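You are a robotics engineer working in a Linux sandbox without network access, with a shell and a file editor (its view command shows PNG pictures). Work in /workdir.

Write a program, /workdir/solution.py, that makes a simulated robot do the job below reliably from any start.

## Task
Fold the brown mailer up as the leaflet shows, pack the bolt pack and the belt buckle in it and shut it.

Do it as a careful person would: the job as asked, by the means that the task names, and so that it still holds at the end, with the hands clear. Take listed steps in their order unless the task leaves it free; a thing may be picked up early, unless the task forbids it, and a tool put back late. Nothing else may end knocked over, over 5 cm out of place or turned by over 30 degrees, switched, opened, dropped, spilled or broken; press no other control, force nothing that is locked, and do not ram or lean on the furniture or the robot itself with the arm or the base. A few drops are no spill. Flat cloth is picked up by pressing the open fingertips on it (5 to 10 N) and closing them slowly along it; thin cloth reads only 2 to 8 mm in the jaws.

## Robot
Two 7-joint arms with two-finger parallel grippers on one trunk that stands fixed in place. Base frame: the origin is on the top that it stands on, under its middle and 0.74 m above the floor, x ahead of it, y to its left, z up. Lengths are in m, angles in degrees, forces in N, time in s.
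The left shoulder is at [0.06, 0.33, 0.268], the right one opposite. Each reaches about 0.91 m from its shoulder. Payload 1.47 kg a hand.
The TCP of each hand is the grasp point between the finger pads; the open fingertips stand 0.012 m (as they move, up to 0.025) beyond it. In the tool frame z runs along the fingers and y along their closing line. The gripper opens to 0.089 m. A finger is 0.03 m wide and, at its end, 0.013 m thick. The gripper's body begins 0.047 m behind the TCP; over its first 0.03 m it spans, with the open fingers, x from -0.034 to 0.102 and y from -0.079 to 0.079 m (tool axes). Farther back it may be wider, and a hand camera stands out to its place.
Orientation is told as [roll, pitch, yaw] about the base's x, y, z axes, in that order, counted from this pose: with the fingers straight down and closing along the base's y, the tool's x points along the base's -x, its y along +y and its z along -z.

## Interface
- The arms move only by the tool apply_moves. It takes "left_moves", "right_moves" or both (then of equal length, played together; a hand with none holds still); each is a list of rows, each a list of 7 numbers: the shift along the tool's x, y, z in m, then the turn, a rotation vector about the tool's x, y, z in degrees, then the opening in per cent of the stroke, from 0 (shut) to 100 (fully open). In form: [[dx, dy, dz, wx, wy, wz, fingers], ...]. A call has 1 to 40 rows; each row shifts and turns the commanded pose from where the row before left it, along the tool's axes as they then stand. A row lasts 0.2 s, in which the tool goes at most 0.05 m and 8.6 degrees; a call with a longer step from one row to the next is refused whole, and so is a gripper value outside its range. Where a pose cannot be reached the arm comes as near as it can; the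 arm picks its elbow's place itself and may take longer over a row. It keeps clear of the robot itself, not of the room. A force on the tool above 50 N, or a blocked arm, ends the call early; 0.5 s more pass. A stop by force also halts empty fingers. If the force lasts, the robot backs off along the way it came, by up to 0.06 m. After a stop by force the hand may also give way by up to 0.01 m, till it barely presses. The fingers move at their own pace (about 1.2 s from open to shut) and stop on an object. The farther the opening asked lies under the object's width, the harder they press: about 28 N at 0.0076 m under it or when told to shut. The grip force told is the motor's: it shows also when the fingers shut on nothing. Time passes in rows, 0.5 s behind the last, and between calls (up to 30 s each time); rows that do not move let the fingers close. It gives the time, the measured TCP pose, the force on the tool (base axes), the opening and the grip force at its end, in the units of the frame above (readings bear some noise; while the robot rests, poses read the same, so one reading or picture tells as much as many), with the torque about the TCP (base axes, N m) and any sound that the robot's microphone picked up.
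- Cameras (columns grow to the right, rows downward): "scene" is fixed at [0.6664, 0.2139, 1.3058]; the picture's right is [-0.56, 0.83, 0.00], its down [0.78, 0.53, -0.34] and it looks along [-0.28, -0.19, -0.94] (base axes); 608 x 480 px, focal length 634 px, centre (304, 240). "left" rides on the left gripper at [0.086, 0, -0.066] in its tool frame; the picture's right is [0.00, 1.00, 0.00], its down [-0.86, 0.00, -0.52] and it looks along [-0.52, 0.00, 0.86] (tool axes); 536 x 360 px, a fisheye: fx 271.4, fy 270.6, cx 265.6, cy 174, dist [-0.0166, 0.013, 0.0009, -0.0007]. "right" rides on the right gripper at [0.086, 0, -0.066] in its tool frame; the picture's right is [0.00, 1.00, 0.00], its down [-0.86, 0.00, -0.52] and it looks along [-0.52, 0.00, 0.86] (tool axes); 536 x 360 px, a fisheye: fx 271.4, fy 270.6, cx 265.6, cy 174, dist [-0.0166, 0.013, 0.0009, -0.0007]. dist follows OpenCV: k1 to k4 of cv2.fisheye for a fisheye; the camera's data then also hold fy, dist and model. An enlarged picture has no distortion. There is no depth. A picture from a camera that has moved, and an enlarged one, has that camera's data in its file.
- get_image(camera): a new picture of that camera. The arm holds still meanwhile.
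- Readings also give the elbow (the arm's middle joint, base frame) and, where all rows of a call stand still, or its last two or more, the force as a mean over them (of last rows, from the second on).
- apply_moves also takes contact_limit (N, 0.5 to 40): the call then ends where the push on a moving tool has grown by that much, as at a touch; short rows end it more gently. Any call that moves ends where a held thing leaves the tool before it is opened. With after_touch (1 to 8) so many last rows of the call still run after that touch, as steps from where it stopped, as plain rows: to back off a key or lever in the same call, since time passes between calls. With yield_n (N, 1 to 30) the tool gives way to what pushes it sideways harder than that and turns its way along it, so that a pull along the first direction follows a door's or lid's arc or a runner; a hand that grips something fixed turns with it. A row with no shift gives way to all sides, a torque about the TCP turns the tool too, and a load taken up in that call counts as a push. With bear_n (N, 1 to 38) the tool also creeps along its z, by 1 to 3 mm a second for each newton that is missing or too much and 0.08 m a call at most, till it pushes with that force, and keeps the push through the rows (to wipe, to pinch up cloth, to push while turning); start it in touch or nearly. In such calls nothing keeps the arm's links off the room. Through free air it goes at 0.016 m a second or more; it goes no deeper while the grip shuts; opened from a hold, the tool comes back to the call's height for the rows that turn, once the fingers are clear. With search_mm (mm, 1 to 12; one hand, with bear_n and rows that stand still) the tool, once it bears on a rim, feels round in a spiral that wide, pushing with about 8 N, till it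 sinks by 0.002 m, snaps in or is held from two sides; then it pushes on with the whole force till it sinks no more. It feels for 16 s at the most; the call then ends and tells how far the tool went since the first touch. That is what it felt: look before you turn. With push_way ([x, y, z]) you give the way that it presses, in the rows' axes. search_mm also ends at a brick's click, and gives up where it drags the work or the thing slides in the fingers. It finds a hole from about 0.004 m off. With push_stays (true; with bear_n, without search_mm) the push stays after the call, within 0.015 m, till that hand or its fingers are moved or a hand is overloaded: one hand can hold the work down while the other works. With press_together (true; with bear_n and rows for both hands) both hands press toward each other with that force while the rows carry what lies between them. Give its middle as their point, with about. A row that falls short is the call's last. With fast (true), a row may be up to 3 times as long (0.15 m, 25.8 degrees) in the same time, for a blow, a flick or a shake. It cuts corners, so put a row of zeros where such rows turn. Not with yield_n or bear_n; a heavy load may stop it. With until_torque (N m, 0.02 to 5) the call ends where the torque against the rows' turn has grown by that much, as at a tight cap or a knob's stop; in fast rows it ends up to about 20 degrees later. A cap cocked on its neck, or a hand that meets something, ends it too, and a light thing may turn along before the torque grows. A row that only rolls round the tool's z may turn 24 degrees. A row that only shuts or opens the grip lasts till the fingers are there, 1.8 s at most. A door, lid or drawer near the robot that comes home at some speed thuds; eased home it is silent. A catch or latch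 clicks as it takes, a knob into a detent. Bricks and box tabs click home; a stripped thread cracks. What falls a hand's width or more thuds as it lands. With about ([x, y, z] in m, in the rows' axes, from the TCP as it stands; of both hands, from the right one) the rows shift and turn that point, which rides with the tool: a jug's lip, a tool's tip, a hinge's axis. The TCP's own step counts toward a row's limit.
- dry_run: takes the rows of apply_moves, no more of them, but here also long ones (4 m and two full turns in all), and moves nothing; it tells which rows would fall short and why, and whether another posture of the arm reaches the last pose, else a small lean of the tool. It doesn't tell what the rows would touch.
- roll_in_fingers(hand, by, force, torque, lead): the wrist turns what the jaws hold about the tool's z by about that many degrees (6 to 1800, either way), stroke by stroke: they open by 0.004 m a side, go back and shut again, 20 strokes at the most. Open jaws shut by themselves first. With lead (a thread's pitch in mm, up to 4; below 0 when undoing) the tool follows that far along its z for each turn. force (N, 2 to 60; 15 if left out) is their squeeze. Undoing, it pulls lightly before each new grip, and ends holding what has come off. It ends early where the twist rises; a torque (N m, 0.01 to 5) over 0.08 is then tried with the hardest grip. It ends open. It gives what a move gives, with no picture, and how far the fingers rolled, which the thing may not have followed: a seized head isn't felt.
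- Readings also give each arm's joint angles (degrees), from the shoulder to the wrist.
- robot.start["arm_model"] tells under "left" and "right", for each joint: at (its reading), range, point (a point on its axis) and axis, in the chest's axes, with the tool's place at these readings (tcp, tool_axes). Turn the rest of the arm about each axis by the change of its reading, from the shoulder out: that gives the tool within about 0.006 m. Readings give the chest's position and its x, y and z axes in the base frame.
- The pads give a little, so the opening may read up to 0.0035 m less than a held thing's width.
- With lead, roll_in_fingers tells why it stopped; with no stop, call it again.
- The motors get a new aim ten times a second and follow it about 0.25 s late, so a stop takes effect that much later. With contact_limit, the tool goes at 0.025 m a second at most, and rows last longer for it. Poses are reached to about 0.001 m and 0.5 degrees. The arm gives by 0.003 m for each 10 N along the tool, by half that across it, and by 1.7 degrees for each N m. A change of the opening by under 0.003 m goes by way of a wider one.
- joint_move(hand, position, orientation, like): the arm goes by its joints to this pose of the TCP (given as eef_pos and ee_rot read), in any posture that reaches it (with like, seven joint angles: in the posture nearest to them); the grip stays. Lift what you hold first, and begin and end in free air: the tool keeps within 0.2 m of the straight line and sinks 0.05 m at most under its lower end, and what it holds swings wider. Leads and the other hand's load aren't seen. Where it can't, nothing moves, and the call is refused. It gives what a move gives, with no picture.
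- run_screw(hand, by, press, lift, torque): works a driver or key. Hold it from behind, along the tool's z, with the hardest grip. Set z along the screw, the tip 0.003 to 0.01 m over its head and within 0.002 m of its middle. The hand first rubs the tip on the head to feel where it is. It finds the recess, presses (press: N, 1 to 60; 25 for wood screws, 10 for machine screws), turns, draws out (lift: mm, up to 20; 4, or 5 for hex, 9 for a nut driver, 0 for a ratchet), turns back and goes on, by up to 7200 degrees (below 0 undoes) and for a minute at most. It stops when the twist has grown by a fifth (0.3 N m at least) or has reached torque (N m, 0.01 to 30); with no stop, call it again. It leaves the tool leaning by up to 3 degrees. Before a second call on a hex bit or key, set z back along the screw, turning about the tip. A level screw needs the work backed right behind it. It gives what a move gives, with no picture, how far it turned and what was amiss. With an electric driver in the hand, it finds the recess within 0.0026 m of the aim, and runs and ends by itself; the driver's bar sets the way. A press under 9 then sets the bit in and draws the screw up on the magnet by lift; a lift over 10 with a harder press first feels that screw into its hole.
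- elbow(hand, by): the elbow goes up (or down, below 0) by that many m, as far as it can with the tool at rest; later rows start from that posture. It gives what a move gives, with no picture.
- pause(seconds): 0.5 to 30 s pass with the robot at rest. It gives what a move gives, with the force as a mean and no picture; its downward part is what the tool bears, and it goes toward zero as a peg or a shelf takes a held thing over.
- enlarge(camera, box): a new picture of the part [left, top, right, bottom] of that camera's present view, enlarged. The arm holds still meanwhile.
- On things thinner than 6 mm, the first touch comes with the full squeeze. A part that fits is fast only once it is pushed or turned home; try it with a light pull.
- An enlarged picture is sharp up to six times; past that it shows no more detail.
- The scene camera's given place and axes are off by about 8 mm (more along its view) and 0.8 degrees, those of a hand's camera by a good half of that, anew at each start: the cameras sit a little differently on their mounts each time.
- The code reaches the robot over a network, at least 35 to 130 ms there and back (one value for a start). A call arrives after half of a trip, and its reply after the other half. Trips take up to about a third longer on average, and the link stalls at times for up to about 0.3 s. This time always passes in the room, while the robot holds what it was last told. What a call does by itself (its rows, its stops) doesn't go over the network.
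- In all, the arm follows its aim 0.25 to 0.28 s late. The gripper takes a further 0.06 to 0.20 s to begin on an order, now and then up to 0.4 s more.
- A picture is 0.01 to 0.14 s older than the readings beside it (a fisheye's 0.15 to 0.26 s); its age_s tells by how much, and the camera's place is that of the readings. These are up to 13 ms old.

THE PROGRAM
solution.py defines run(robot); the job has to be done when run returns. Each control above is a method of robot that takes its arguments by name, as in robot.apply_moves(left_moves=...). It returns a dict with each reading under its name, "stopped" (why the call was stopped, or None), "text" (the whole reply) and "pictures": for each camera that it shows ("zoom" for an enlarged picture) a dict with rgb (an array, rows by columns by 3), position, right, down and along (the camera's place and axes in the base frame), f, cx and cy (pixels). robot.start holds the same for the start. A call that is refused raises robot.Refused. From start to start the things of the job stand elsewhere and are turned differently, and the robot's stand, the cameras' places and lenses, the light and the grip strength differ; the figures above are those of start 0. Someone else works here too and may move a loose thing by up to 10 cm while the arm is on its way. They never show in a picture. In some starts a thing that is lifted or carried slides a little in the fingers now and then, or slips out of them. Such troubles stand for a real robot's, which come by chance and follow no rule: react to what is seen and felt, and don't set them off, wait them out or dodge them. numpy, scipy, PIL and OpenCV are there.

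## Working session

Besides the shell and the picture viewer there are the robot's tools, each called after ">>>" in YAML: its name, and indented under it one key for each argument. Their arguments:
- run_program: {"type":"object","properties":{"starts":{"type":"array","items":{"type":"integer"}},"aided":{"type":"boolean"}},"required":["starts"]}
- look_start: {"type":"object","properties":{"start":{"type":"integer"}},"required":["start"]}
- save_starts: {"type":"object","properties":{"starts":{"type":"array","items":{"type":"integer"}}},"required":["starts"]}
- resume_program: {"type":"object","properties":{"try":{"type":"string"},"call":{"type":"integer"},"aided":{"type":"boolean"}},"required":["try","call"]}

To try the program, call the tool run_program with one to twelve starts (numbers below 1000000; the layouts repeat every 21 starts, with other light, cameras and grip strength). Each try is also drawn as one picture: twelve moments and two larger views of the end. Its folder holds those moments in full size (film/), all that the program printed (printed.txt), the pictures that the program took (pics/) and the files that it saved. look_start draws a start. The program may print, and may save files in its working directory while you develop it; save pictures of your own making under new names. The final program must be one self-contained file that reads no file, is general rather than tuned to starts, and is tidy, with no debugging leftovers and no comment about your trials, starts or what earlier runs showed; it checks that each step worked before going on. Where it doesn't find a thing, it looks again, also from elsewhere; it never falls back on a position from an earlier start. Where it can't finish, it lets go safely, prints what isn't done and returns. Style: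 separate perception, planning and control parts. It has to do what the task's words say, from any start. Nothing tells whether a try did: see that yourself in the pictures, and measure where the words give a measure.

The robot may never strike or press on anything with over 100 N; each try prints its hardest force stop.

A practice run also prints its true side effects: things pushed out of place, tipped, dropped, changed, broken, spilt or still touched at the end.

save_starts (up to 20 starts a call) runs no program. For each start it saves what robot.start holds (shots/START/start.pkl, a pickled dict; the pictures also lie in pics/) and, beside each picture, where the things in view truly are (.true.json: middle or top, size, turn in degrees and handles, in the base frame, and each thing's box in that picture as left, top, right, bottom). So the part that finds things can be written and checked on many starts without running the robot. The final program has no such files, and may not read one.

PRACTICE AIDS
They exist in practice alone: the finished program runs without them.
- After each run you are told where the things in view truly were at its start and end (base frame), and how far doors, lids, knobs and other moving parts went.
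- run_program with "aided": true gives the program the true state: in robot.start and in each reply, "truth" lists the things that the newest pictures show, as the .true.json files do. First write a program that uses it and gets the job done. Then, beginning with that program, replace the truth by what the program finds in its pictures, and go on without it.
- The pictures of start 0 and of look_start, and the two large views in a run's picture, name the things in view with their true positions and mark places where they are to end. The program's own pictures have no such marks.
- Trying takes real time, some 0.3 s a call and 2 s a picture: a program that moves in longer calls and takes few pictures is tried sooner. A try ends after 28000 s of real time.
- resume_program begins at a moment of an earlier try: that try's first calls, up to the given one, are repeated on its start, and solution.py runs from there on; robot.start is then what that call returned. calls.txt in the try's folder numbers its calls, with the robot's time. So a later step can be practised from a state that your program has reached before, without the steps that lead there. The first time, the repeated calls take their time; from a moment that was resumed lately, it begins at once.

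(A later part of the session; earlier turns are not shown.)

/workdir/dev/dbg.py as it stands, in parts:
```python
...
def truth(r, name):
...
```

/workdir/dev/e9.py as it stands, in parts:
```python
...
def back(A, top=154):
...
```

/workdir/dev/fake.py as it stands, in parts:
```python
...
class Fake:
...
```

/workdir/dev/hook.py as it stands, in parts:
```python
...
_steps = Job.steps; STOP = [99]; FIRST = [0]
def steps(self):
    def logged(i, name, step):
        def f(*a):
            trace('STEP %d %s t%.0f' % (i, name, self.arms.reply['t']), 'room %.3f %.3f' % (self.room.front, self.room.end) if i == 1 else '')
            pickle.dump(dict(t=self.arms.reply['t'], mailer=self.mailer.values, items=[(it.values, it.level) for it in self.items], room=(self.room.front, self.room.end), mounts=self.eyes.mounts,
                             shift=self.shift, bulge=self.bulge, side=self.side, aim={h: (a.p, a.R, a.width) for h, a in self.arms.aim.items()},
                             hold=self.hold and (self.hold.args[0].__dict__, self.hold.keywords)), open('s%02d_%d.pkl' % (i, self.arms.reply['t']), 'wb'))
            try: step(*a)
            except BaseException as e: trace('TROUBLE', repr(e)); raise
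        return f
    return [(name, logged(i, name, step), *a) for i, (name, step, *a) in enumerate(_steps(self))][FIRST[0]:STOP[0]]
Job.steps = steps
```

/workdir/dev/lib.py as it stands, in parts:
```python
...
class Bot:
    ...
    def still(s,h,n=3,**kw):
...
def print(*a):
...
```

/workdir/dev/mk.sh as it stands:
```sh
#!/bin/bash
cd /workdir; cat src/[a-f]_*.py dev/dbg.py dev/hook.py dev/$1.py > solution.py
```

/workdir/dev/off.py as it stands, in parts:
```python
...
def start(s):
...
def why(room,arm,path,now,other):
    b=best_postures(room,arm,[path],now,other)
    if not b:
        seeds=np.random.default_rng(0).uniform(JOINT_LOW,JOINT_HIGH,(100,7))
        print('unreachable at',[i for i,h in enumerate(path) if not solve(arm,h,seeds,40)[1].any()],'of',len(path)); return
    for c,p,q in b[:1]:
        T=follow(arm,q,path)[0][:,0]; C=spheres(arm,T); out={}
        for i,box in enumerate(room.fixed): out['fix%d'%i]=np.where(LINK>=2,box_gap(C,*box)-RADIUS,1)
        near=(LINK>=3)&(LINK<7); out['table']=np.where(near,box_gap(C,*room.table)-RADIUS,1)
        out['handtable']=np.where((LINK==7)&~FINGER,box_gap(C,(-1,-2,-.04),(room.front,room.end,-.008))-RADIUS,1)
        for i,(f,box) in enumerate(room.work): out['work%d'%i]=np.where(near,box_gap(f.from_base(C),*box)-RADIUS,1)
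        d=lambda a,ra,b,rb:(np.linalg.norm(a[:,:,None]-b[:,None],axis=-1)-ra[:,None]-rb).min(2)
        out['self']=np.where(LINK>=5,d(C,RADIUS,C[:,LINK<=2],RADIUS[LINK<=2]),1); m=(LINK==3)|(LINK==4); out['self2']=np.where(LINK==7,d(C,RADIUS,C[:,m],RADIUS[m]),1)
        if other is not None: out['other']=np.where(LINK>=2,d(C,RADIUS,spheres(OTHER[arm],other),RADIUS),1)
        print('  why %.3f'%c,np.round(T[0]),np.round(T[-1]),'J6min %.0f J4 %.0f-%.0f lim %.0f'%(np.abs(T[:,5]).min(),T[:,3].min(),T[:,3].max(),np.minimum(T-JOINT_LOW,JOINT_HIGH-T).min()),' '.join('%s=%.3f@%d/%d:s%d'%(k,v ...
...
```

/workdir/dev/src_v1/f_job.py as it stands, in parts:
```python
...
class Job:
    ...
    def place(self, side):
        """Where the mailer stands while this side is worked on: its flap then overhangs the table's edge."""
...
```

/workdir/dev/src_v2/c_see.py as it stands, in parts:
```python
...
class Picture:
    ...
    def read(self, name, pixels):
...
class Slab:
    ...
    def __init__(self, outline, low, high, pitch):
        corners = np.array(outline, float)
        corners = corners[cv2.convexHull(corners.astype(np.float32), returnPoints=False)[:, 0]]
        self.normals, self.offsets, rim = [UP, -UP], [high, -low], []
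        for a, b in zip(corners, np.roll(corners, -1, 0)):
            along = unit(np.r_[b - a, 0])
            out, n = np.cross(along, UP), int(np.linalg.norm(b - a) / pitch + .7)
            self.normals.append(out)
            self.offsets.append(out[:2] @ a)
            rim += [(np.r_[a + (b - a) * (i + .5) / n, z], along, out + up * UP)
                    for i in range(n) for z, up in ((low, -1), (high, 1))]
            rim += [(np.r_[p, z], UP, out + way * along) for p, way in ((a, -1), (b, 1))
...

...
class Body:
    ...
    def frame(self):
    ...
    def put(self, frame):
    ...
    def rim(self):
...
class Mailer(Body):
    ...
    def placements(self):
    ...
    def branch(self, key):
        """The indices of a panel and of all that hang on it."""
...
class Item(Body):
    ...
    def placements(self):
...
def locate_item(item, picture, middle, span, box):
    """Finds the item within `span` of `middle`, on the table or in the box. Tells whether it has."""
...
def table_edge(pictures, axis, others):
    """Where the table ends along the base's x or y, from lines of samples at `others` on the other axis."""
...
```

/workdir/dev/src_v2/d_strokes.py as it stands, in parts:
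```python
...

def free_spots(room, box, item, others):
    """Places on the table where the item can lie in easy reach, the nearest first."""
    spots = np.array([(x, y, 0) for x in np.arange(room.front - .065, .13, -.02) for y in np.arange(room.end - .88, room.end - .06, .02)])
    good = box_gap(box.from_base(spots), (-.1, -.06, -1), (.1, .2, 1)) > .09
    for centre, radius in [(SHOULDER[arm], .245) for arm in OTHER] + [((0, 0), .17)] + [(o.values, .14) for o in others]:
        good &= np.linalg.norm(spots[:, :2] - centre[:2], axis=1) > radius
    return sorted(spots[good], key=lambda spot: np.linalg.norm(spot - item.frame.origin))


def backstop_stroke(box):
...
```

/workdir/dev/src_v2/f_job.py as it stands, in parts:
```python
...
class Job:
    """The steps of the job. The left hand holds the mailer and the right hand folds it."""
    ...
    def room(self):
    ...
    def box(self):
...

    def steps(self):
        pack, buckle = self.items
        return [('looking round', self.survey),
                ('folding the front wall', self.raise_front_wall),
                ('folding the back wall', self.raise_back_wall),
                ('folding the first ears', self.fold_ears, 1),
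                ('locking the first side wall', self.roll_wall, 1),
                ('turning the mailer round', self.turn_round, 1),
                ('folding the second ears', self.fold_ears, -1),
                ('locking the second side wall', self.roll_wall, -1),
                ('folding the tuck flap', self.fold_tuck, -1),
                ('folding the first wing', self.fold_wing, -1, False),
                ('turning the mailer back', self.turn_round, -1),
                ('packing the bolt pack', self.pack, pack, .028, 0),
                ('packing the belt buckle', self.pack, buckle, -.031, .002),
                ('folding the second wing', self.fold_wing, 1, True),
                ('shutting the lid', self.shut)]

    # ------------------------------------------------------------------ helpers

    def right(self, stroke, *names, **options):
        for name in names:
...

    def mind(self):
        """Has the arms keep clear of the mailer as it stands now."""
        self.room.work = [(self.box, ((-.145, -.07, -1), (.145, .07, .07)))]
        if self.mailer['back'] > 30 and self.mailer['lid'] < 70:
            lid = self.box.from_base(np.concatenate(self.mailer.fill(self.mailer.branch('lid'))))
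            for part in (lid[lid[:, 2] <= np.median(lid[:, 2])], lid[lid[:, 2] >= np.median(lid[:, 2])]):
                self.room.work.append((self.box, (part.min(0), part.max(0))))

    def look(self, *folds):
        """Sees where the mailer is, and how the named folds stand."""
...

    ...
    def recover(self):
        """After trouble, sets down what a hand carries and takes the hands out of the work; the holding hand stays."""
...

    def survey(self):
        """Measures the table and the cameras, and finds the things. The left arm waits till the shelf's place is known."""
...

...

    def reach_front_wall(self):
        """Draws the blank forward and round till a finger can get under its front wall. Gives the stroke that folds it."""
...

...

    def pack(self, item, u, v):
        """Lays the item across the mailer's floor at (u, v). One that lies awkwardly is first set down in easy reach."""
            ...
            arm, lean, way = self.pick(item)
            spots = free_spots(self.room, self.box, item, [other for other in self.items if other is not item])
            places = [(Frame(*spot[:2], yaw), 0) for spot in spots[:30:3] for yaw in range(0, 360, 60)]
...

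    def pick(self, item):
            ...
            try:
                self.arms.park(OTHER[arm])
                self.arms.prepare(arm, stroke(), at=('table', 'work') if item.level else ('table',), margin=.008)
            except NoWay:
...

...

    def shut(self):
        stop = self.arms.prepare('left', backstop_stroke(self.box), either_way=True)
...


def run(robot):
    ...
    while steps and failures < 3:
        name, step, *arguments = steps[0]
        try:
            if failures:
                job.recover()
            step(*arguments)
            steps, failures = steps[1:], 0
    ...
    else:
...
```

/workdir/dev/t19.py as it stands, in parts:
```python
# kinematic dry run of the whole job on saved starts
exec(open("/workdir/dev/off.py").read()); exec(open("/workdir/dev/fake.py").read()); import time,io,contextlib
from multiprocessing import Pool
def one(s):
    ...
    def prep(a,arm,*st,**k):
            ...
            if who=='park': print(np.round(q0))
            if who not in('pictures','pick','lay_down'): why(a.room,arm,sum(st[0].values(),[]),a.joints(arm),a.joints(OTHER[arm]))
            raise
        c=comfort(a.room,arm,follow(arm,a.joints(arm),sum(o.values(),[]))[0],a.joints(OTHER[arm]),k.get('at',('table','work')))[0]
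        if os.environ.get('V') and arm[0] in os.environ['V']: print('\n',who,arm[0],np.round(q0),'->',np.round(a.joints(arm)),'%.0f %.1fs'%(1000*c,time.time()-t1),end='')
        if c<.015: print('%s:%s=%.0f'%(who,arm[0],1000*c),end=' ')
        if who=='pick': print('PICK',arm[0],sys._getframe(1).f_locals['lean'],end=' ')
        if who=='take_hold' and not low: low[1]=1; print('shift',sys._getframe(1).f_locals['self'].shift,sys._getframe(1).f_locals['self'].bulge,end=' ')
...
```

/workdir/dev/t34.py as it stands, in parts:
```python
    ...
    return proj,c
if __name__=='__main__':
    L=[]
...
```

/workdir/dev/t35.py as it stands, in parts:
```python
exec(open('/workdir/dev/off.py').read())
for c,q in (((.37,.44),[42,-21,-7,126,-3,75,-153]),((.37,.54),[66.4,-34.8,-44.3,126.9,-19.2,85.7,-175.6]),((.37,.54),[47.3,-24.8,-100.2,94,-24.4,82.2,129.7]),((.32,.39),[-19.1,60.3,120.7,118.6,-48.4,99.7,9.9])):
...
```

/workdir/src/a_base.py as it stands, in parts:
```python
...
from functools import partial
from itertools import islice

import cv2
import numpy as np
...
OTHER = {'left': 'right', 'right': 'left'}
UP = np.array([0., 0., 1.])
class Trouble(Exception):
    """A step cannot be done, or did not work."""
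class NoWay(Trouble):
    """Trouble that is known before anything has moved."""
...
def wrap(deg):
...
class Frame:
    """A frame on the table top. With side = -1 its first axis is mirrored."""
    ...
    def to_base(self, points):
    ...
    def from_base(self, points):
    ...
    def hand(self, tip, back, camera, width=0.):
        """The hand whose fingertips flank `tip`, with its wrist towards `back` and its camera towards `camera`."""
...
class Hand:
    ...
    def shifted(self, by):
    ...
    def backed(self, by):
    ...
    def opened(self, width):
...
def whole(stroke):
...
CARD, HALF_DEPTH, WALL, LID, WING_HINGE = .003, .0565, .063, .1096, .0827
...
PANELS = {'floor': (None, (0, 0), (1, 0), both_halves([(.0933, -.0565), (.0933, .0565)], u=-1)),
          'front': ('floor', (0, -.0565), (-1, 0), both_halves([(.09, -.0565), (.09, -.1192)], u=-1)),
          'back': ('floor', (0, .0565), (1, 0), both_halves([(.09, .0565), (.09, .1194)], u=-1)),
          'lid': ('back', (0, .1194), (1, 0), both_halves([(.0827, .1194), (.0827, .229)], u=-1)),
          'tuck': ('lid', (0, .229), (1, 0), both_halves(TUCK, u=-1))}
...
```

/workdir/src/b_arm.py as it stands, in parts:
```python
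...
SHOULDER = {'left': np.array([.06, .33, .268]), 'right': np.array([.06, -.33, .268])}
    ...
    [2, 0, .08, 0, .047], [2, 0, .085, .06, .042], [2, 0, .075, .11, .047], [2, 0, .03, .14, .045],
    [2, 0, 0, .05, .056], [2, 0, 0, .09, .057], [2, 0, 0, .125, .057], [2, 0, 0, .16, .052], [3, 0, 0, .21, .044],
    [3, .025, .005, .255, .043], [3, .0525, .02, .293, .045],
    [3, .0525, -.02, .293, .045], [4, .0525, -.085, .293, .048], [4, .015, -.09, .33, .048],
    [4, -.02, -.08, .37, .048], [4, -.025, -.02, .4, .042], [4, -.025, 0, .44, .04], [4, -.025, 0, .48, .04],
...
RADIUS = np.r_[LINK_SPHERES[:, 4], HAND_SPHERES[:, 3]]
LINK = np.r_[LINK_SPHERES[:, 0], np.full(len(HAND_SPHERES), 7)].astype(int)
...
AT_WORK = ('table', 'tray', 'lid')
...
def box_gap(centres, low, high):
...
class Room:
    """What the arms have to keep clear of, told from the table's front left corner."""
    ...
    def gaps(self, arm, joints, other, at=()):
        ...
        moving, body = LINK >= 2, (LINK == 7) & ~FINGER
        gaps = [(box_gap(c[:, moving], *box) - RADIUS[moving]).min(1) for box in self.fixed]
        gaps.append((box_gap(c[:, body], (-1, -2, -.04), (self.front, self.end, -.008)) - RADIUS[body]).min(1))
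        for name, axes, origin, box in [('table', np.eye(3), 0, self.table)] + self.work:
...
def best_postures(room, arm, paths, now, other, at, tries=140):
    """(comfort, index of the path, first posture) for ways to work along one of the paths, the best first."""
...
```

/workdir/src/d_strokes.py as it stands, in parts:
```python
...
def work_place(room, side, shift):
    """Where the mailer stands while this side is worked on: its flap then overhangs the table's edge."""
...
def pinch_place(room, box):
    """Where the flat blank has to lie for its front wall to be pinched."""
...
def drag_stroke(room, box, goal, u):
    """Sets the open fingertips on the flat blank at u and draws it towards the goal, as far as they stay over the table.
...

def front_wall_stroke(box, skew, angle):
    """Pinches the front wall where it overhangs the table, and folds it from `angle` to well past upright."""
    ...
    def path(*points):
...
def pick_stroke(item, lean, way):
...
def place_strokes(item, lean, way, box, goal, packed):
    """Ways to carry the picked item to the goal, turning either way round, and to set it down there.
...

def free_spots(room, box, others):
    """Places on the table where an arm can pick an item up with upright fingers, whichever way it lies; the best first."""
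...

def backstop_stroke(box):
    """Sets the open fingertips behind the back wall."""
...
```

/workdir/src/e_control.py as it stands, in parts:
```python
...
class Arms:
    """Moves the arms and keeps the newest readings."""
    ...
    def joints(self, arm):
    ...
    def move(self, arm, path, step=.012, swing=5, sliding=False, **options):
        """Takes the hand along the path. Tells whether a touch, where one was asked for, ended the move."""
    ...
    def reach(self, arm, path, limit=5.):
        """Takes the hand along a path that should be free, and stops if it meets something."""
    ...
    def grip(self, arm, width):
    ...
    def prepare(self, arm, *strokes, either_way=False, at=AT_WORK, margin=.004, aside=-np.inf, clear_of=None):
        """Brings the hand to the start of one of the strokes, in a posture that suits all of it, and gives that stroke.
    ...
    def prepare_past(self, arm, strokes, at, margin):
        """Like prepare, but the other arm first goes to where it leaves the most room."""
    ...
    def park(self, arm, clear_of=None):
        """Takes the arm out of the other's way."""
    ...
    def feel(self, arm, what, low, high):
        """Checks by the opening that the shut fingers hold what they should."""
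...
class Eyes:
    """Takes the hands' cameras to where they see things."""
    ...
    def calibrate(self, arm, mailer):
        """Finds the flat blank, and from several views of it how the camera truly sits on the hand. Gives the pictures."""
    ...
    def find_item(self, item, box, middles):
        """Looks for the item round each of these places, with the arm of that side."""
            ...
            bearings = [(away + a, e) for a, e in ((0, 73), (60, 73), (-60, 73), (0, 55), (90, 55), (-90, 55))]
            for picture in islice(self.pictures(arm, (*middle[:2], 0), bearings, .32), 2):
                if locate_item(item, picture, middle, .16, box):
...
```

```bash
cd /workdir; python3 - <<'E'
def sub(f,a,b):
    s=open(f).read(); assert s.count(a)==1,(f,a,s.count(a)); open(f,'w').write(s.replace(a,b))
B='src/b_arm.py'
sub(B,"""        gaps = [(box_gap(c[:, moving], *box) - RADIUS[moving]).min(1) for box in self.fixed]
""","""        steadiness = np.where(LINK == 2, 2, 1)        # close to the shoulder, half the clearance is as good
        gaps = [((box_gap(c, *box) - RADIUS) * steadiness)[:, moving].min(1) for box in self.fixed]
""")
sub(B,"""    [2, 0, 0, .05, .056], [2, 0, 0, .09, .057], [2, 0, 0, .125, .057], [2, 0, 0, .16, .052], [3, 0, 0, .21, .044],
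    [3, .025, .005, .255, .043], [3, .0525, .02, .293, .045],
""","""    [2, 0, 0, .085, .057], [2, 0, 0, .12, .058], [2, 0, 0, .16, .053],
    [3, 0, 0, .21, .044], [3, .025, .005, .255, .043], [3, .0525, .02, .293, .045],
""")
F='src/f_job.py'
s=open(F).read()
def between_(a,b,new):
    global s
    i=s.index(a); j=s.index(b,i); s=s[:i]+new+s[j:]
between_("    def steps(self):","    # ------------------------------------------------------------------ helpers",'''    def steps(self):
        """Each step: its name, the folds to look at again before another try, the method and its arguments."""
        pack, buckle = self.items
        return [('measuring the table', None, self.measure_table),
                ('looking round', None, self.survey),
                ('folding the front wall', None, self.raise_front_wall),
                ('folding the back wall', ['back', 'lid'], self.raise_back_wall),
                ('folding the first ears', [], self.fold_ears, 1),
                ('locking the first side wall', [], self.roll_wall, 1),
                ('turning the mailer round', None, self.turn_round, 1),
                ('folding the second ears', [], self.fold_ears, -1),
                ('locking the second side wall', [], self.roll_wall, -1),
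                ('folding the tuck flap', ['lid', 'tuck'], self.fold_tuck, -1),
                ('folding the first wing', ['lid', ('wing', -1)], self.fold_wing, -1, False),
                ('turning the mailer back', None, self.turn_round, -1),
                ('packing the bolt pack', [], self.pack, pack, .03),
                ('packing the belt buckle', [], self.pack, buckle, -.031),
                ('folding the second wing', ['lid', ('wing', 1)], self.fold_wing, 1, True),
                ('shutting the lid', ['lid', 'tuck'], self.shut)]

''')
between_("    def mind(self):","    def look(",'''    def mind(self):
        """Has the arms keep clear of the mailer as it stands now."""
        placed = self.mailer.placements()
        self.room.work = [('tray', self.box.axes, self.box.origin, ((-.145, -.07, -1), (.145, .07, .07)))]
        self.room.work += [('lid', *placed[i], self.mailer.slabs[i].bounds) for i in self.mailer.branch('lid')]

''')
between_("    def survey(self):","    def reach_front_wall(",'''    def measure_table(self):
        """Measures the right camera and the table, which tells where the shelf is. Till then the left arm keeps still."""
        pictures = list(islice(self.eyes.pictures('right', (.2, .22, 0), [(-90, 45), (-110, 45), (-70, 40), (-90, 32)], .52), 1))
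        pictures += self.eyes.calibrate('right', self.mailer)
        self.arms.room = Room(table_edge(pictures, 0, np.arange(-.4, .36, .004)), table_edge(pictures, 1, np.arange(.12, .3, .002)))

    def survey(self):
        """Measures the left camera and finds the things to be packed."""
        self.arms.park('right')
        self.eyes.calibrate('left', self.mailer)
        for item, first in zip(self.items, (-1, 1)):
            self.eyes.find_item(item, self.box, [(.2, first * y) for y in (.31, -.31, 0)])
        self.arms.park('left')

    def drag(self):
        goal = pinch_place(self.room, self.box)
        for u in (-.125, .125, 0) if abs(wrap(goal.yaw - self.box.yaw)) > 8 else (0, -.125):
            try:
                stroke = self.arms.prepare('right', drag_stroke(self.room, self.box, goal, u), either_way=True, margin=.012)
                break
            except NoWay:
                continue
        else:
            raise NoWay('the right arm does not reach the blank')
        self.right(stroke, 'approach', step=.02)
        if self.arms.move('right', [self.arms.aim['right'].shifted(-.012 * UP)], step=.003, contact_limit=2.):
            sink = self.arms.aim['right'].p - stroke['drag'][0].p - .002 * UP
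            self.arms.move('right', [hand.shifted(sink) for hand in stroke['drag']], step=.008, swing=4)
            self.mailer.put(stroke_end(self.box, stroke['drag']))
        self.arms.move('right', [self.arms.aim['right'].backed(.1)], step=.02)

''')
between_("    def pack(self","    def shut(",'''    def pack(self, item, u):
        """Lays the item across the mailer's floor at u. One that lies awkwardly is first set down in easy reach."""
        for _ in range(6):
            self.eyes.find_item(item, self.box, [item.frame.origin, self.box.origin, (.2, -.31), (.2, .31)])
            outline = self.box.from_base(item.rim()[:, 0])
            if (outline.min(0)[:2] > (u - .045, -.05)).all() and (outline.max(0)[:2] < (u + .045, .059)).all():
                return
            self.carry(item, *self.reach_item(item, self.box.to_base((u, 0, 0))))
            self.look()
        raise Trouble(f'the {item.name} does not come to lie in the mailer')

    def reach_item(self, item, place):
        """Brings a hand over the item, ready to take it to its place or else to a free spot. Gives what `carry` needs."""
        arms = sorted(OTHER, key=lambda arm: -abs(SHOULDER[arm][1] - item.frame.y))
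        spots = free_spots(self.room, self.box, [other for other in self.items if other is not item])
        plans = [(arm, 0, way, True) for way in (1, -1) for arm in arms]
        plans += [(arm, lean, way, False) for lean in (0, 20, -20, 35, -35, 50, -50) for arm in arms for way in (1, -1)]
        for margin in (.015, .006):
            for arm, lean, way, packed in plans:
                pick, at = pick_stroke(item, lean, way), ('table', 'tray') if packed or item.level else ('table',)
                if max(best_postures(self.room, arm, [whole(pick)], self.arms.joints(arm), None, at), key=itemgetter(0), default=[0])[0] < margin:
                    continue
                goals = [[Frame(*place[:2], self.box.yaw - 90 * way)]] if packed else \\
                        [[Frame(*spot[:2], item.frame.yaw + spin) for spin in (0, 60, -60, 120, -120)] for spot in spots[::4][:4]]
                for group in goals:
                    strokes = {id(s): (s, goal) for goal in group for s in
                               (pick | rest for rest in place_strokes(item, lean, way, self.box, goal, packed))}
                    try:
                        stroke = self.arms.prepare_past(arm, [s for s, _ in strokes.values()], at, margin)
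                        return arm, stroke, partial(pick_stroke, item, lean, way), strokes[id(stroke)][1]
                    except NoWay:
                        continue
        raise NoWay(f'the {item.name} is out of reach')

    def carry(self, item, arm, stroke, pick, goal):
        """Picks the item up after a last look at it and takes it to the goal. If something is in the way there, it is put back."""
        seen, held = item.frame, (f'the {item.name}', item.size[1] - .007, item.size[1] + .004)
        if not locate_item(item, self.eyes.picture(arm), seen.origin, .03, self.box) or abs(wrap(item.frame.yaw - seen.yaw)) > 12:
            raise Trouble(f'the {item.name} is no longer where it was')
        stroke |= pick()
        self.arms.move(arm, stroke['approach'], step=.02)
        self.arms.reach(arm, stroke['down'], 8.)
        self.arms.grip(arm, 0)
        self.arms.feel(arm, *held)
        self.arms.move(arm, stroke['lift'] + stroke['carry'], step=.02, swing=7)
        self.arms.feel(arm, *held)
        self.arms.move(arm, stroke['lower'], step=.004, contact_limit=4.)
        if self.arms.aim[arm].p[2] > stroke['lower'][0].p[2] + .02:
            self.arms.move(arm, stroke['carry'][::-1] + stroke['lift'], step=.02, swing=7)
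            self.arms.move(arm, [stroke['down'][0].opened(0.)], step=.004, contact_limit=4.)
            self.arms.grip(arm, stroke['down'][0].width)
            self.arms.move(arm, stroke['approach'][::-1])
            return
        above = (self.arms.aim[arm].p[2] - stroke['lower'][0].p[2]) * UP
        self.arms.move(arm, [hand.shifted(above) for hand in stroke['settle']], step=.003)
        self.arms.grip(arm, stroke['leave'][0].width)
        self.arms.move(arm, stroke['leave'][1:])
        item.put(goal)
        self.arms.park(arm)

''')
s=s.replace("""        name, step, *arguments = steps[0]
        try:
            if failures:
                job.recover()
""","""        name, folds, step, *arguments = steps[0]
        try:
            if failures:
                job.recover()
                if folds is not None:
                    job.look(*folds)
""")
open(F,'w').write(s)
sub('src/a_base.py',"from itertools import islice\n","from itertools import islice\nfrom operator import itemgetter\n")
sub('src/c_see.py',"        self.normals, self.offsets, rim = [UP, -UP], [high, -low], []\n","        self.bounds = np.r_[corners.min(0), low], np.r_[corners.max(0), high]\n        self.normals, self.offsets, rim = [UP, -UP], [high, -low], []\n")
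sub('src/d_strokes.py',"def front_wall_stroke(",'''def stroke_end(box, path):
    """Where a mailer ends that follows the hand along a level path."""
    spin = path[-1].R @ path[0].R.T
    x, y, _ = path[-1].p + spin @ (box.origin - path[0].p)
    return Frame(x, y, box.yaw + np.degrees(np.arctan2(spin[1, 0], spin[0, 0])))


def front_wall_stroke(''')
sub('src/e_control.py',"""            for picture in islice(self.pictures(arm, (*middle[:2], 0), bearings, .32), 2):""","""            self.arms.park(OTHER[arm])
            for picture in islice(self.pictures(arm, (*middle[:2], 0), bearings, .32), 2):""")
sub('dev/hook.py',"return [(name, logged(i, name, step), *a) for i, (name, step, *a) in enumerate(_steps(self))]","return [(name, folds, logged(i, name, step), *a) for i, (name, folds, step, *a) in enumerate(_steps(self))]")
s=open('dev/off.py').read()
s=s.replace("b=best_postures(room,arm,[path],now,other)","b=best_postures(room,arm,[path],now,other,AT_WORK)").replace("for i,(f,box) in enumerate(room.work): out['work%d'%i]=np.where(near,box_gap(f.from_base(C),*box)-RADIUS,1)","for i,(n,ax,o,box) in enumerate(room.work): out['work%d'%i]=np.where(near,box_gap((C-o)@ax,*box)-RADIUS,1)")
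open('dev/off.py','w').write(s)
s=open('dev/t19.py').read()
s=s.replace("k.get('at',('table','work'))","k.get('at',AT_WORK)").replace("('pictures','pick','lay_down')","('pictures','prepare_past','drag','park')").replace("""if who=='pick': print('PICK',arm[0],sys._getframe(1).f_locals['lean'],end=' ')""","""if who=='prepare_past': f=sys._getframe(2).f_locals; print('PICK',arm[0],f['lean'],f['way'],'box' if f['packed'] else 'spot',end=' ')
        if who=='drag': print('drag',sys._getframe(1).f_locals['u'],end=' ')""")
open('dev/t19.py','w').write(s)
E
export OMP_NUM_THREADS=1 OPENBLAS_NUM_THREADS=1; time python3 dev/t19.py "range(21)" 2>&1 | cut -c1-520
```

```text
0 t=520 cpu=26 gap=0.017 drag -0.125 shift 0.02 (0.06, -0.02) PICK l 0 1 box -preparr1 PICK l 0 1 box The mailer is folded, packed and shut.
1 t=808 cpu=156 gap=-0.004 -picturr0 -picturr0 -picturr0 -picturr0 -dragr0 drag 0.125 drag 0 -take_hl0   why -0.014 [  45.  100.  124.   69. -122.  138.  -31.] [ -12.  112.  111.  157. -105.  117. -109.] J6min 103 J4 69-157 lim 4 fix0=-0.007@17/22:s-22 fix2=-0.007@17/22:s-22 fix9=0.021@20/22:s4 table=-0.010@17/22:s-15 work0=0.007@7/22:s-13 other=0.015@3/22:s-3
shift 0 (0.06, -0.02) take_hold:l=13   !! kin left [ True] -0.004 [ -35.  -38.  102.  135. -122.  -26.  -36.]
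PICK l -20 1 spot PICK r -20 1 spot PICK r 0 1 spot PICK r 0 1 spot PICK r 0 1 spot PICK r 0 1 spot Trouble in packing the bolt pack: the bolt pack does not come to lie in the mailer
PICK r 0 1 spot PICK r 0 1 spot PICK r 0 1 spot PICK r 0 1 spot PICK r 
2 t=844 cpu=121 gap=0.012 drag -0.125 shift 0 (0.06, -0.02) PICK r 0 -1 box PICK r -20 1 spot PICK r -20 1 spot PICK r -20 1 spot PICK r -20 1 spot PICK r -20 1 spot PICK r -20 1 spot Trouble in packing the belt buckle: the belt buckle does not come to lie in the mailer
PICK r -20 1 spot PICK r -20 1 spot PICK r -20 1 spot PICK r -20 1 spot PICK r -20 1 spot PICK r -20 1 spot Trouble in packing the belt buckle: the belt buckle does not come to lie in the mailer
PICK r -20 1 spot PICK r -20 1 spot PICK r -20 1 spot PICK r -20 1 spot PICK r -20 1 spot PICK r -20 1 spot Trouble in packing the belt buckle: the belt buckle does not come to lie in the mailer
Not done: packing the belt buckle, folding the second wing, shutt
3 t=579 cpu=33 gap=-0.004 drag -0.125 -take_hl0   why -0.014 [  43.  102.  125.   73. -122.  140.  -30.] [ -12.  112.  111.  157. -105.  118. -109.] J6min 104 J4 73-157 lim 3 fix0=-0.007@17/22:s-22 fix2=-0.006@17/22:s-22 fix9=0.021@20/22:s4 table=-0.013@17/22:s-15 work0=0.003@8/22:s-13
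shift 0 (0.06, -0.02) take_hold:l=13   !! kin left [ True] -0.004 [ -35.  -38.  102.  135. -122.  -26.  -36.]
PICK r 0 1 box -preparr2 PICK r 35 1 spot PICK r 0 1 box The mailer is folded, packed and shut.
4 t=557 cpu=34 gap=0.016 -picturr0 -picturr0 -picturr0 -picturr0 -picturr0 -picturr0 -picturr0 -picturr0 drag -0.125 shift 0 (0.06, -0.02) PICK r -20 1 spot PICK l 0 1 box PICK r 0 1 box The mailer is folded, packed and shut.
5 t=544 cpu=22 gap=0.014 -picturr0 -picturr0 -picturr0 -picturr0 drag -0.125 -take_hl0   why 0.006 [ 39.  43.  44.  86. -43.  84. -39.] [  50.  -20.   24.  163.   -4.   15. -163.] J6min 6 J4 86-163 lim 12 fix0=0.006@21/22:s-15 fix2=0.021@21/22:s-22 fix3=0.013@21/22:s-21
shift 0 (0.06, -0.05) PICK r 0 1 box PICK r 0 1 box The mailer is folded, packed and shut.
6 t=398 cpu=88 gap=-0.004 -picturr0 -picturr0 -picturr0 -picturr0 -picturr0 drag -0.125 -take_hl0   why -0.014 [  46.  100.  124.   67. -124.  138.  -32.] [ -12.  113.  111.  157. -105.  118. -109.] J6min 104 J4 67-157 lim 3 fix0=-0.007@17/22:s-22 fix2=-0.006@17/22:s-22 fix9=0.021@20/22:s4 table=-0.013@17/22:s-15 work0=0.007@7/22:s-13
shift 0 (0.06, -0.02) take_hold:l=13   !! kin left [ True] -0.004 [ -35.  -38.  102.  135. -122.  -26.  -36.]
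Trouble in packing the bolt pack: the bolt pack is out of reach
Trouble in packing the bolt pack: the bolt pack is out of reach
Trouble in packing the bolt pack: the bolt pack is out of reach
Not done: packing the bolt pack, packing the belt buckle, folding the second wing, shut
7 t=557 cpu=29 gap=0.014 -picturr0 -picturr0 -picturr0 -picturr0 drag -0.125 shift 0 (0.06, -0.02) -preparl2 PICK r 0 1 box PICK r 20 1 spot PICK r 0 1 box The mailer is folded, packed and shut.
8 t=578 cpu=37 gap=0.016 -picturr0 -picturr0 -picturr0 -picturr0 drag -0.125 shift 0 (0.06, -0.02) -preparl2 -preparl0 PICK l 0 1 spot PICK r 0 1 box PICK l -20 -1 spot PICK r 0 1 box The mailer is folded, packed and shut.
9 t=533 cpu=23 gap=0.015 drag -0.125 shift 0 (0.06, -0.02) PICK l 0 -1 box PICK l 0 1 box The mailer is folded, packed and shut.
10 t=573 cpu=30 gap=0.014 drag -0.125 -take_hl0   why 0.006 [ 40.  46.  45.  81. -45.  86. -38.] [  50.  -20.   25.  163.   -3.   15. -163.] J6min 6 J4 81-163 lim 12 fix0=0.006@21/22:s-15 fix2=0.021@21/22:s-22 fix3=0.013@21/22:s-21
shift 0 (0.06, -0.02) -preparl1 PICK r 0 1 box PICK l -20 1 spot PICK r 0 1 box The mailer is folded, packed and shut.
11 t=587 cpu=81 gap=0.013 drag -0.125 shift 0 (0.06, -0.02) prepare_past:r=13 PICK r 35 1 spot PICK r 0 1 box -preparr5 -preparr6 -preparr2 -preparr2 -preparr2 -preparr2 -preparr2 -preparr2 PICK l 0 1 spot PICK r 0 1 box The mailer is folded, packed and shut.
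12 t=581 cpu=46 gap=0.016 drag -0.125 shift 0 (0.06, -0.02) prepare_past:l=15 PICK l 20 1 spot PICK r 0 1 box PICK l 0 -1 spot PICK r 0 1 box The mailer is folded, packed and shut.
13 t=533 cpu=27 gap=0.020 drag -0.125 shift 0.04 (0.06, -0.05) -preparl2 PICK r 0 1 box PICK l 0 1 box The mailer is folded, packed and shut.
14 t=525 cpu=21 gap=0.020 drag -0.125 shift 0 (0.06, -0.02) PICK l 0 1 box PICK l 0 1 box The mailer is folded, packed and shut.
15 t=559 cpu=34 gap=0.016 -picturr0 drag 0 shift 0 (0.06, -0.02) -preparl1 -preparl1 PICK l 0 -1 spot PICK r 0 1 box   !! kin right [False] 0.090 [   5.  -20.   46.  152.   20.   44. -175.]
  !! kin right [False] 0.096 [   8.  -19.   40.  152.   17.   44. -175.]
  !! kin right [False] 0.103 [  11.  -17.   34.  153.   14.   43. -175.]
  !! kin right [False] 0.105 [  13.  -16.   32.  153.   13.   42. -175.]
  !! kin right [False] 0.106 [  14.  -16.   31.  153.   12.   41. -175.]
  !! kin right [False] 0.105 [  14.  -15.   31.  153.   12.   40. -175.]
  !! kin right [False] 0.112 [  13.  -15.   31.  151.   11.   42. -175.]
  !! kin right [False] 0.115 [  14.  -16.   30.  150.   11.   45. -175.]
PICK r 0 1 box The mailer
16 t=557 cpu=31 gap=0.020 drag -0.125 shift 0 (0.06, -0.02) PICK l 0 1 box PICK l 0 1 spot PICK r 0 1 box The mailer is folded, packed and shut.
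17 t=554 cpu=55 gap=0.020 drag -0.125 shift 0.04 (0.06, -0.02) PICK l 0 1 box -preparr2 -preparr2 -preparr2 -preparr4 PICK r 20 1 spot PICK r 0 1 box The mailer is folded, packed and shut.
18 t=563 cpu=34 gap=0.020 -picturr0 -picturr0 -picturr0 -picturr0 drag 0 shift 0 (0.06, -0.02) -preparl1 PICK r 0 1 box -preparr2 -preparr2 PICK r -35 1 spot PICK r 0 1 box The mailer is folded, packed and shut.
19 t=534 cpu=21 gap=0.020 -dragr0 drag 0.125 drag 0 shift 0 (0.06, -0.02) PICK l 0 1 box PICK l 0 1 box The mailer is folded, packed and shut.
20 t=559 cpu=28 gap=0.020 drag -0.125 shift 0 (0.06, -0.02) PICK l 0 1 box PICK l 0 1 spot PICK r 0 1 box The mailer is folded, packed and shut.
real	8m19.534s
user	14m45.214s
sys	1m21.909s
```

```bash
cd /workdir; cat > dev/t37.py <<'E'
# map of direct packing feasibility
exec(open("/workdir/dev/off.py").read()); exec(open("/workdir/dev/fake.py").read()); import time
from multiprocessing import Pool
def setup(xe,ye,shift,s=14):
    R=Fake(s,physics=False); job=Job(R); job.arms.room=Room(xe,ye); job.shift=shift; job.side=1; M=job.mailer
    M.put(work_place(job.room,1,shift))
    for k in PANELS:
        if k!='floor': M[k]=90
    M['back'],M['lid'],M['tuck'],M['wing',1],M['wing',-1]=84,-38,62,0,103; job.mind(); return job
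def direct(job,item,u):
    out=[]
    for arm in OTHER:
        best=-1
        for way in (1,-1):
            goal=Frame(*job.box.to_base((u,0,0))[:2],job.box.yaw-90*way)
            st=[pick_stroke(item,0,way)|r for r in place_strokes(item,0,way,job.box,goal,True)]
            f=best_postures(job.room,arm,[whole(s) for s in st],job.arms.joints(arm),None,('table','tray'),tries=60)
            best=max([best]+[c for c,_,_ in f])
            if best>.02: break
        out.append(best)
    return out
def cell(a):
    x,y=a; item=job.items[K]; n=0
    for yaw in range(0,360 if K else 180,60 if K else 45):
        item.put(Frame(x,y,yaw)); n+=max(direct(job,item,(.03,-.031)[K]))>.012
    return n
if __name__=='__main__':
    xe,ye,shift,K=eval(sys.argv[1]); job=setup(xe,ye,shift)
    xs=np.arange(.16,xe-.04,.04); ys=np.arange(-.3,.27,.05)
    G=np.array(Pool(2).map(cell,[(x,y) for x in xs for y in ys])).reshape(len(xs),-1)
    print('y   ',' '.join('%4.0f'%(100*y) for y in ys))
    for x,g in zip(xs,G): print('%.2f'%x,' '.join('%3d%s'%(n,'*' if box_gap(job.box.from_base((x,y,0)),(-.1,-.06,-1),(.1,.2,1))<.1 else ' ') for n,y in zip(g,ys)))
E
export OMP_NUM_THREADS=1 OPENBLAS_NUM_THREADS=1; time python3 dev/t37.py "(.32,.39,0,1)";  python3 dev/t37.py "(.37,.44,0,1)"
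```

```text
y     -30  -25  -20  -15  -10   -5   -0    5   10   15   20   25
0.16   0    3    5*   6*   5*   4*   0*   3*   5*   6    5    2 
0.20   4    6*   6*   6*   5*   2*   2*   1*   4*   5    6    5 
0.24   5    6*   6*   6*   4*   1*   0*   0*   2*   5    6    6 
0.28   6    6*   6*   2*   2*   1*   0*   0*   0*   3*   6    6 
y     -30  -25  -20  -15  -10   -5   -0    5   10   15   20   25
0.16   0    2    5    6*   5*   4*   2*   4*   5    6    5    2 
0.20   4    6    6*   6*   5*   5*   2*   3*   5*   6    6    5 
0.24   5    6*   6*   6*   5*   3*   1*   1*   4*   5    6    6 
0.28   6    6*   6*   6*   2*   0*   0*   0*   2*   5*   6    6 
0.32   6    6*   5*   2*   2*   0*   0*   0*   0*   3*   6    6 
real	3m35.936s
user	7m0.795s
sys	0m0.308s
```

```bash
cd /workdir; python3 - <<'E'
def sub(f,a,b):
    s=open(f).read(); assert s.count(a)==1,(f,a,s.count(a)); open(f,'w').write(s.replace(a,b))
D='src/d_strokes.py'; s=open(D).read()
a=s.index('def free_spots'); b=s.index('def backstop_stroke')
s=s[:a]+'''def free_spots(room, box, item, others):
    """Places on the table from where the item is easily packed, whichever way it lies."""
    front = min(.29, room.front - .065)
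    spots = [(front, box.y + .27), (.21, box.y + .24), (front, box.y + .33), (front, box.y - .23), (front, box.y - .29)]
    return [spot for spot in spots if np.linalg.norm(spot - item.values[:2]) > .03
            and all(np.linalg.norm(spot - other.values[:2]) > .12 for other in others)]


'''+s[b:]
open(D,'w').write(s)
sub('src/f_job.py',"free_spots(self.room, self.box, [other","free_spots(self.room, self.box, item, [other")
sub('src/f_job.py',"Frame(*spot[:2], item.frame.yaw + spin) for spin in (0, 60, -60, 120, -120)] for spot in spots[::4][:4]]","Frame(*spot, item.frame.yaw + spin) for spin in (0, 60, -60, 120, -120)] for spot in spots]")
E
cat > dev/t38.py <<'E'
# packing dry run with given or random item places
exec(open("/workdir/dev/t37.py").read().split("if __name__")[0]); import io,contextlib
def one(a):
    global locate_item
    (xe,ye),shift,P,B=a; job=setup(xe,ye,shift,14 if ye>.5 else 0); t0=time.time(); buf=io.StringIO()
    for it,v in zip(job.items,(P,B)): it.put(Frame(*v))
    R=job.arms.robot; R.q={'left':np.array([-10,17,60,128,0,80,0.]),'right':np.array([10,-17,-12,128,-4,68,0.])} if 0 else R.q
    locate_item=lambda it,*a:True; Eyes.picture=lambda e,a:None; Arms.feel=lambda *a:None; Job.look=lambda *a:None; Eyes.find_item=lambda *a:None
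    def prep(a,arm,*st,**k):
        who=sys._getframe(1).f_code.co_name
        try: o=_prep(a,arm,*st,**k)
        except NoWay:
            print('-'+who[:4]+arm[0],end=' '); raise
        if who=='prepare_past': f=sys._getframe(2).f_locals; print('[%s %d %d %s %.0f]'%(arm[0],f['lean'],f['way'],'box' if f['packed'] else np.round(f['group'][0].origin[:2],2),1000*f['margin']),end=' ')
        return o
    Arms.prepare=prep
    with contextlib.redirect_stdout(buf):
        try:
            job.arms.room=Room(.37,.54 if ye>.5 else .49); job.mind(); job.arms.park('right'); job.arms.prepare('left',dict(a=[Frame(0,0,0).hand((.4,.1,.4),UP,U,.08)]),either_way=True,at=()); job.arms.room=Room(xe,ye); job.mind(); job.arms.park('left')
            for it,u in zip(job.items,(.03,-.031)): job.pack(it,u); it.level=CARD; print('|',end=' ')
        except Trouble as e: print('FAIL',e)
    return '%s %.2f P%s B%s cpu%.0f '%((xe,ye),shift,np.round(P,2),np.round(B,2),time.time()-t0)+buf.getvalue().strip()[:300]
if __name__=='__main__':
    cases=[]
    for s in eval(sys.argv[1]):
        if s<42:
            r=start(s); g=lambda n:(lambda t:(*t['centre'][:2],t['yaw']) if t else (.2,.38,30))(truth(r,n)); cases.append((CORNER[s%21],0,g('bolt pack'),g('belt buckle')))
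        else:
            rng=np.random.default_rng(s); xe,ye=CORNER[rng.integers(21)]
            while 1:
                P=rng.uniform((.08,-.45,0),(xe-.05,-.17,360)); B=rng.uniform((.04,.17,0),(xe-.05,ye-.06,360))
                if np.hypot(P[0]-.06,P[1]+.33)>.11 and np.hypot(B[0]-.06,B[1]-.33)>.11 and box_gap(work_place(Room(xe,ye),1,0).from_base((*P[:2],0)),(-.1,-.06,-1),(.1,.06,1))>.045: break
            cases.append(((xe,ye),0,P,B))
    for s,o in zip(eval(sys.argv[1]),Pool(2,maxtasksperchild=1).imap(one,cases)): print(s,o,flush=True)
E
export OMP_NUM_THREADS=1 OPENBLAS_NUM_THREADS=1; time python3 dev/t38.py "[1,2,6,15,11,17]"
```

```text
1 (0.32, 0.39) 0.00 P[   0.2   -0.4 -128. ] B[  0.04   0.19 123.  ] cpu19 [r 0 1 [ 0.26 -0.3 ] 15] [l 0 1 box 15] | [r -20 1 [0.26 0.2 ] 15] [r 0 1 box 15] |
2 (0.37, 0.44) 0.00 P[ 0.25 -0.38 75.  ] B[ 0.2   0.28 80.  ] cpu10 [r 0 -1 box 15] | [r -20 1 [0.29 0.2 ] 15] [r 0 1 box 15] |
6 (0.32, 0.39) 0.00 P[  0.2   -0.39 145.  ] B[ 1.20e-01  2.20e-01 -1.65e+02] cpu24 !! kin right [ True] -0.001 [ 73. -72. -54. 167. 129. -80. -82.]
[r 0 -1 [ 0.26 -0.3 ] 15]   !! kin right [ True] -0.001 [ 73. -72. -54. 167. 129. -80. -82.]
  !! kin right [ True] -0.001 [ 73. -72. -57. 169. 125. -78. -81.]
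  !! kin right [ True] -0.000 [ 73. -71. -61. 170. 122. -76. -80.]
  !! kin
15 (0.37, 0.49) 0.00 P[ 0.21 -0.37 88.  ] B[   0.26    0.32 -119.  ] cpu14 -prepl -prepl [l 0 1 [0.21 0.17] 15] [r 0 1 box 15] | [r 0 1 box 15] |
11 (0.37, 0.54) 0.00 P[  0.14  -0.24 129.  ] B[  0.18   0.38 -35.  ] cpu38 [r 35 1 [0.21 0.17] 6] [r 0 1 box 15] | [r 0 1 [0.29 0.2 ] 15] [r 0 1 box 15] |
17 (0.37, 0.54) 0.00 P[ 0.29 -0.26 -9.  ] B[  0.19   0.37 -44.  ] cpu6 [l 0 1 box 15] | [r 0 1 box 15] |
real	1m11.435s
user	1m42.237s
sys	0m9.075s
```

```bash
cd /workdir; grep -n "kin" -B8 -A6 dev/fake.py | sed -n 1,60p; export OMP_NUM_THREADS=1 OPENBLAS_NUM_THREADS=1; V=l python3 dev/t19.py "[3]" | cut -c1-200
```

```text
1:# own rough MuJoCo model of card + floating grippers, with the robot's API (kinematic arms)
2-import mujoco
3-from PIL import Image,ImageDraw
4-EAR=[(.09,.0595),(.138,.0595),(.142,.0635),(.142,.1012),(.1175,.115),(.09,.117)]
5-WING=[(.0827,.1225),(.0905,.124),(.103,.1305),(.117,.1425),(.1355,.168),(.1355,.2025),(.0827,.222)]
6-def rect(a,b,c,d): return [(a,c),(b,c),(b,d),(a,d)]
7-PAN=[('floor',None,rect(-.0933,.0933,-.0565,.0565),None,None,0),
--
77-                g=s.g[h] if s.g[h]>0 else -.006; s.w[h]+=np.clip(g-s.w[h],-.0003,.0003); d.ctrl[act[:2]]=s.w[h]/2; d.ctrl[act[2:]]=finger_reach(max(0,2*d.qpos[fy]))
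78-            mujoco.mj_step(m,d,4)
79-        f=np.zeros(6)
80-        for i in range(d.ncon):
81-            a,b=(m.geom(g).name for g in d.contact[i].geom)
82-            if ('.' in a)!=('.' in b):
83-                mujoco.mj_contactForce(m,d,i,f); a,b=(a,b) if '.' in a else (b,a); k=a+':'+SHORT(b); s.seen[k]=max(s.seen.get(k,0),f[0])
84-    def teleport(s,h):
85:        b,qa,da,act,fy=s.ids[h]; s.aim[h]=s.cmd[h]; s.d.qpos[qa:qa+3]=s.cmd[h][0]; s.d.qpos[qa+3:qa+7]=Rotation.from_matrix(s.cmd[h][1]).as_quat(scalar_first=True); mujoco.mj_kinematics(s.m,s.d)
86-    def pose(s,h): b=s.d.body(h); return b.xpos.copy(),b.xmat.reshape(3,3).copy()
87-    def reply(s,stopped):
88-        r={'t':s.t,'stopped':stopped,'text':'heard: click' if len(s.lock)>getattr(s,'nl',9) or not s.physics else '','pictures':{}}
89-        for h in OTHER:
90-            p,R=s.pose(h); r.update({h+'_eef_pos':p,h+'_ee_rot':Rotation.from_matrix(R@FINGERS_DOWN).as_euler('xyz',degrees=True),h+'_ft_force':s.F[h].copy(),h+'_gripper_width':2*s.d.qpos[s.ids[h][4]] if s.physics else s.g[h],h+'_joint angles':s.q[h]})
91-        f=s.d.body('floor'); R=f.xmat.reshape(3,3)
--
113-                if contact_limit and any(np.linalg.norm(s.F[h]-F0[h])>contact_limit for h in W): stopped='changed by as much'
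114-                if any(np.linalg.norm(s.F[h])>50 for h in W): stopped='force'
115-                if stopped: break
116-            if all(not any(W[h][i][:6]) for h in W):
117-                for _ in range(18):
118-                    if any(abs(s.w[h]-(s.g[h] or -.006))>1e-4 for h in W) and s.physics: s.run(.1)
119-            for h in W:
120-                q,ok=solve(h,Hand(*s.cmd[h],0),s.q[h],10); s.q[h]=q[0]; g=s.room.gap(h,q,s.q[OTHER[h]],('table','work'))[0]; s.mingap=min(s.mingap,g)
121:                if not ok[0] or g<.003: print('  !! kin',h,ok,'%.3f'%g,np.round(q[0]))
122-            if stopped:
123-                for h in W: s.cmd[h]=s.pose(h)
124-                break
125-        s.run(.5); s.snap(); return s.reply(stopped)
126-    def joint_move(s,hand,position,orientation,like):
127-        s.cmd[hand]=(np.array(position),Rotation.from_euler('xyz',orientation,degrees=True).as_matrix()@FINGERS_DOWN); s.t+=np.abs(like-s.q[hand]).max()/50; s.q[hand]=np.array(like); s.teleport(hand); s.run(.1); q=s.quiet; s.quiet=True; r=s.reply(None); s.quiet=q; return r
3 t=577 cpu=30 gap=-0.004 pictures l [  17.   26.   23.   81.  -10.   75. -139.] -> [ -8. -53.  38. 137.  29.  90.  17.] 40 0.2s
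 pictures l [ -8. -53.  38. 137.  29.  90.  17.] -> [ -4. -46.  48. 129.  32.  87. 131.] 40 0.0s
 pictures l [ -4. -46.  48. 129.  32.  87. 131.] -> [  9.  -1.  58. 106.   1.  74.  67.] 40 0.1s
 pictures l [  9.  -1.  58. 106.   1.  74.  67.] -> [  8. -29.  47. 123.  21.  78. -53.] 40 0.1s
 park l [  8. -29.  47. 123.  21.  78. -53.] -> [-56. -30.  53. 125.  24.  76. -14.] 40 0.1s
 pictures l [-56. -30.  53. 125.  24.  76. -14.] -> [-32. -55.  52. 144.  21.  94.  77.] 40 0.1s
 park l [-32. -55.  52. 144.  21.  94.  77.] -> [-56. -30.  53. 125.  24.  76. -14.] 40 0.1sdrag -0.125 -take_hl0   why -0.014 [  43.  102.  125.   73. -122.  140.  -30.] [ -12.  112.  111.  157. -105
shift 0 (0.06, -0.02) 
 take_hold l [-56. -30.  53. 125.  24.  76. -14.] -> [ -19.  -34.   82.  137. -128.  -34.  -32.] 13 0.2stake_hold:l=13   !! kin left [ True] -0.004 [ -35.  -38.  102.  135. -122.  -26.  -36.]

 park l [ -16.  -32.   79.  138. -133.  -34.  -31.] -> [-64. -28.  50. 125.  22.  75. -24.] 40 0.3s
 take_hold l [-64. -28.  50. 125.  22.  75. -24.] -> [ -25.  -23.   77.  140. -140.  -28.  -10.] 25 0.3s
 park l [ -13.  -28.   70.  142. -141.  -31.   -3.] -> [-56. -30.  53. 125.  24.  75. -14.] 40 0.2s
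 park l [-56. -30.  53. 125.  24.  75. -14.] -> [-56. -30.  53. 125.  24.  75. -14.] 40 0.1sPICK r 0 1 box 
 pictures l [-56. -30.  53. 125.  24.  75. -14.] -> [  -1.  -42.   28.  148.   19.   95. -135.] 40 0.1s
 park l [  -1.  -42.   28.  148.   19.   95. -135.] -> [-50. -22.  40. 126.  15.  72. -17.] 22 0.1s-preparr2 
 park l [-50. -22.  40. 126.  15.  72. -17.] -> [-50. -22.  40. 126.  15.  72. -17.] 22 0.1sPICK r 35 1 spot 
 pictures l [-50. -22.  40. 126.  15.  72. -17.] -> [  1. -64.  32. 153.  28.  87. -32.] 40 0.1s
 park l [  1. -64.  32. 153.  28.  87. -32.] -> [-56. -30.  53. 125.  24.  75. -14.] 40 0.1sPICK r 0 1 box 
 take_hold l [-56. -30.  53. 125.  24.  75. -14.] -> [ -20.  -32.   82.  136. -131.  -35.  -31.] 22 0.1s
 park l [ -17.  -31.   79.  136. -134.  -36.  -29.] -> [-64. -28.  50. 125.  22.  75. -24.] 40 0.2s
 shut l [-64. -28.  50. 125.  22.  75. -24.] -> [ -2.  50.  27. 100.  32.  85.  37.] 40 0.4s
 park l [-3. 51. 26. 97. 31. 88. 37.] -> [-57. -30.  54. 126.  25.  75. -14.] 40 1.3sThe mailer is folded, packed and shut.
```

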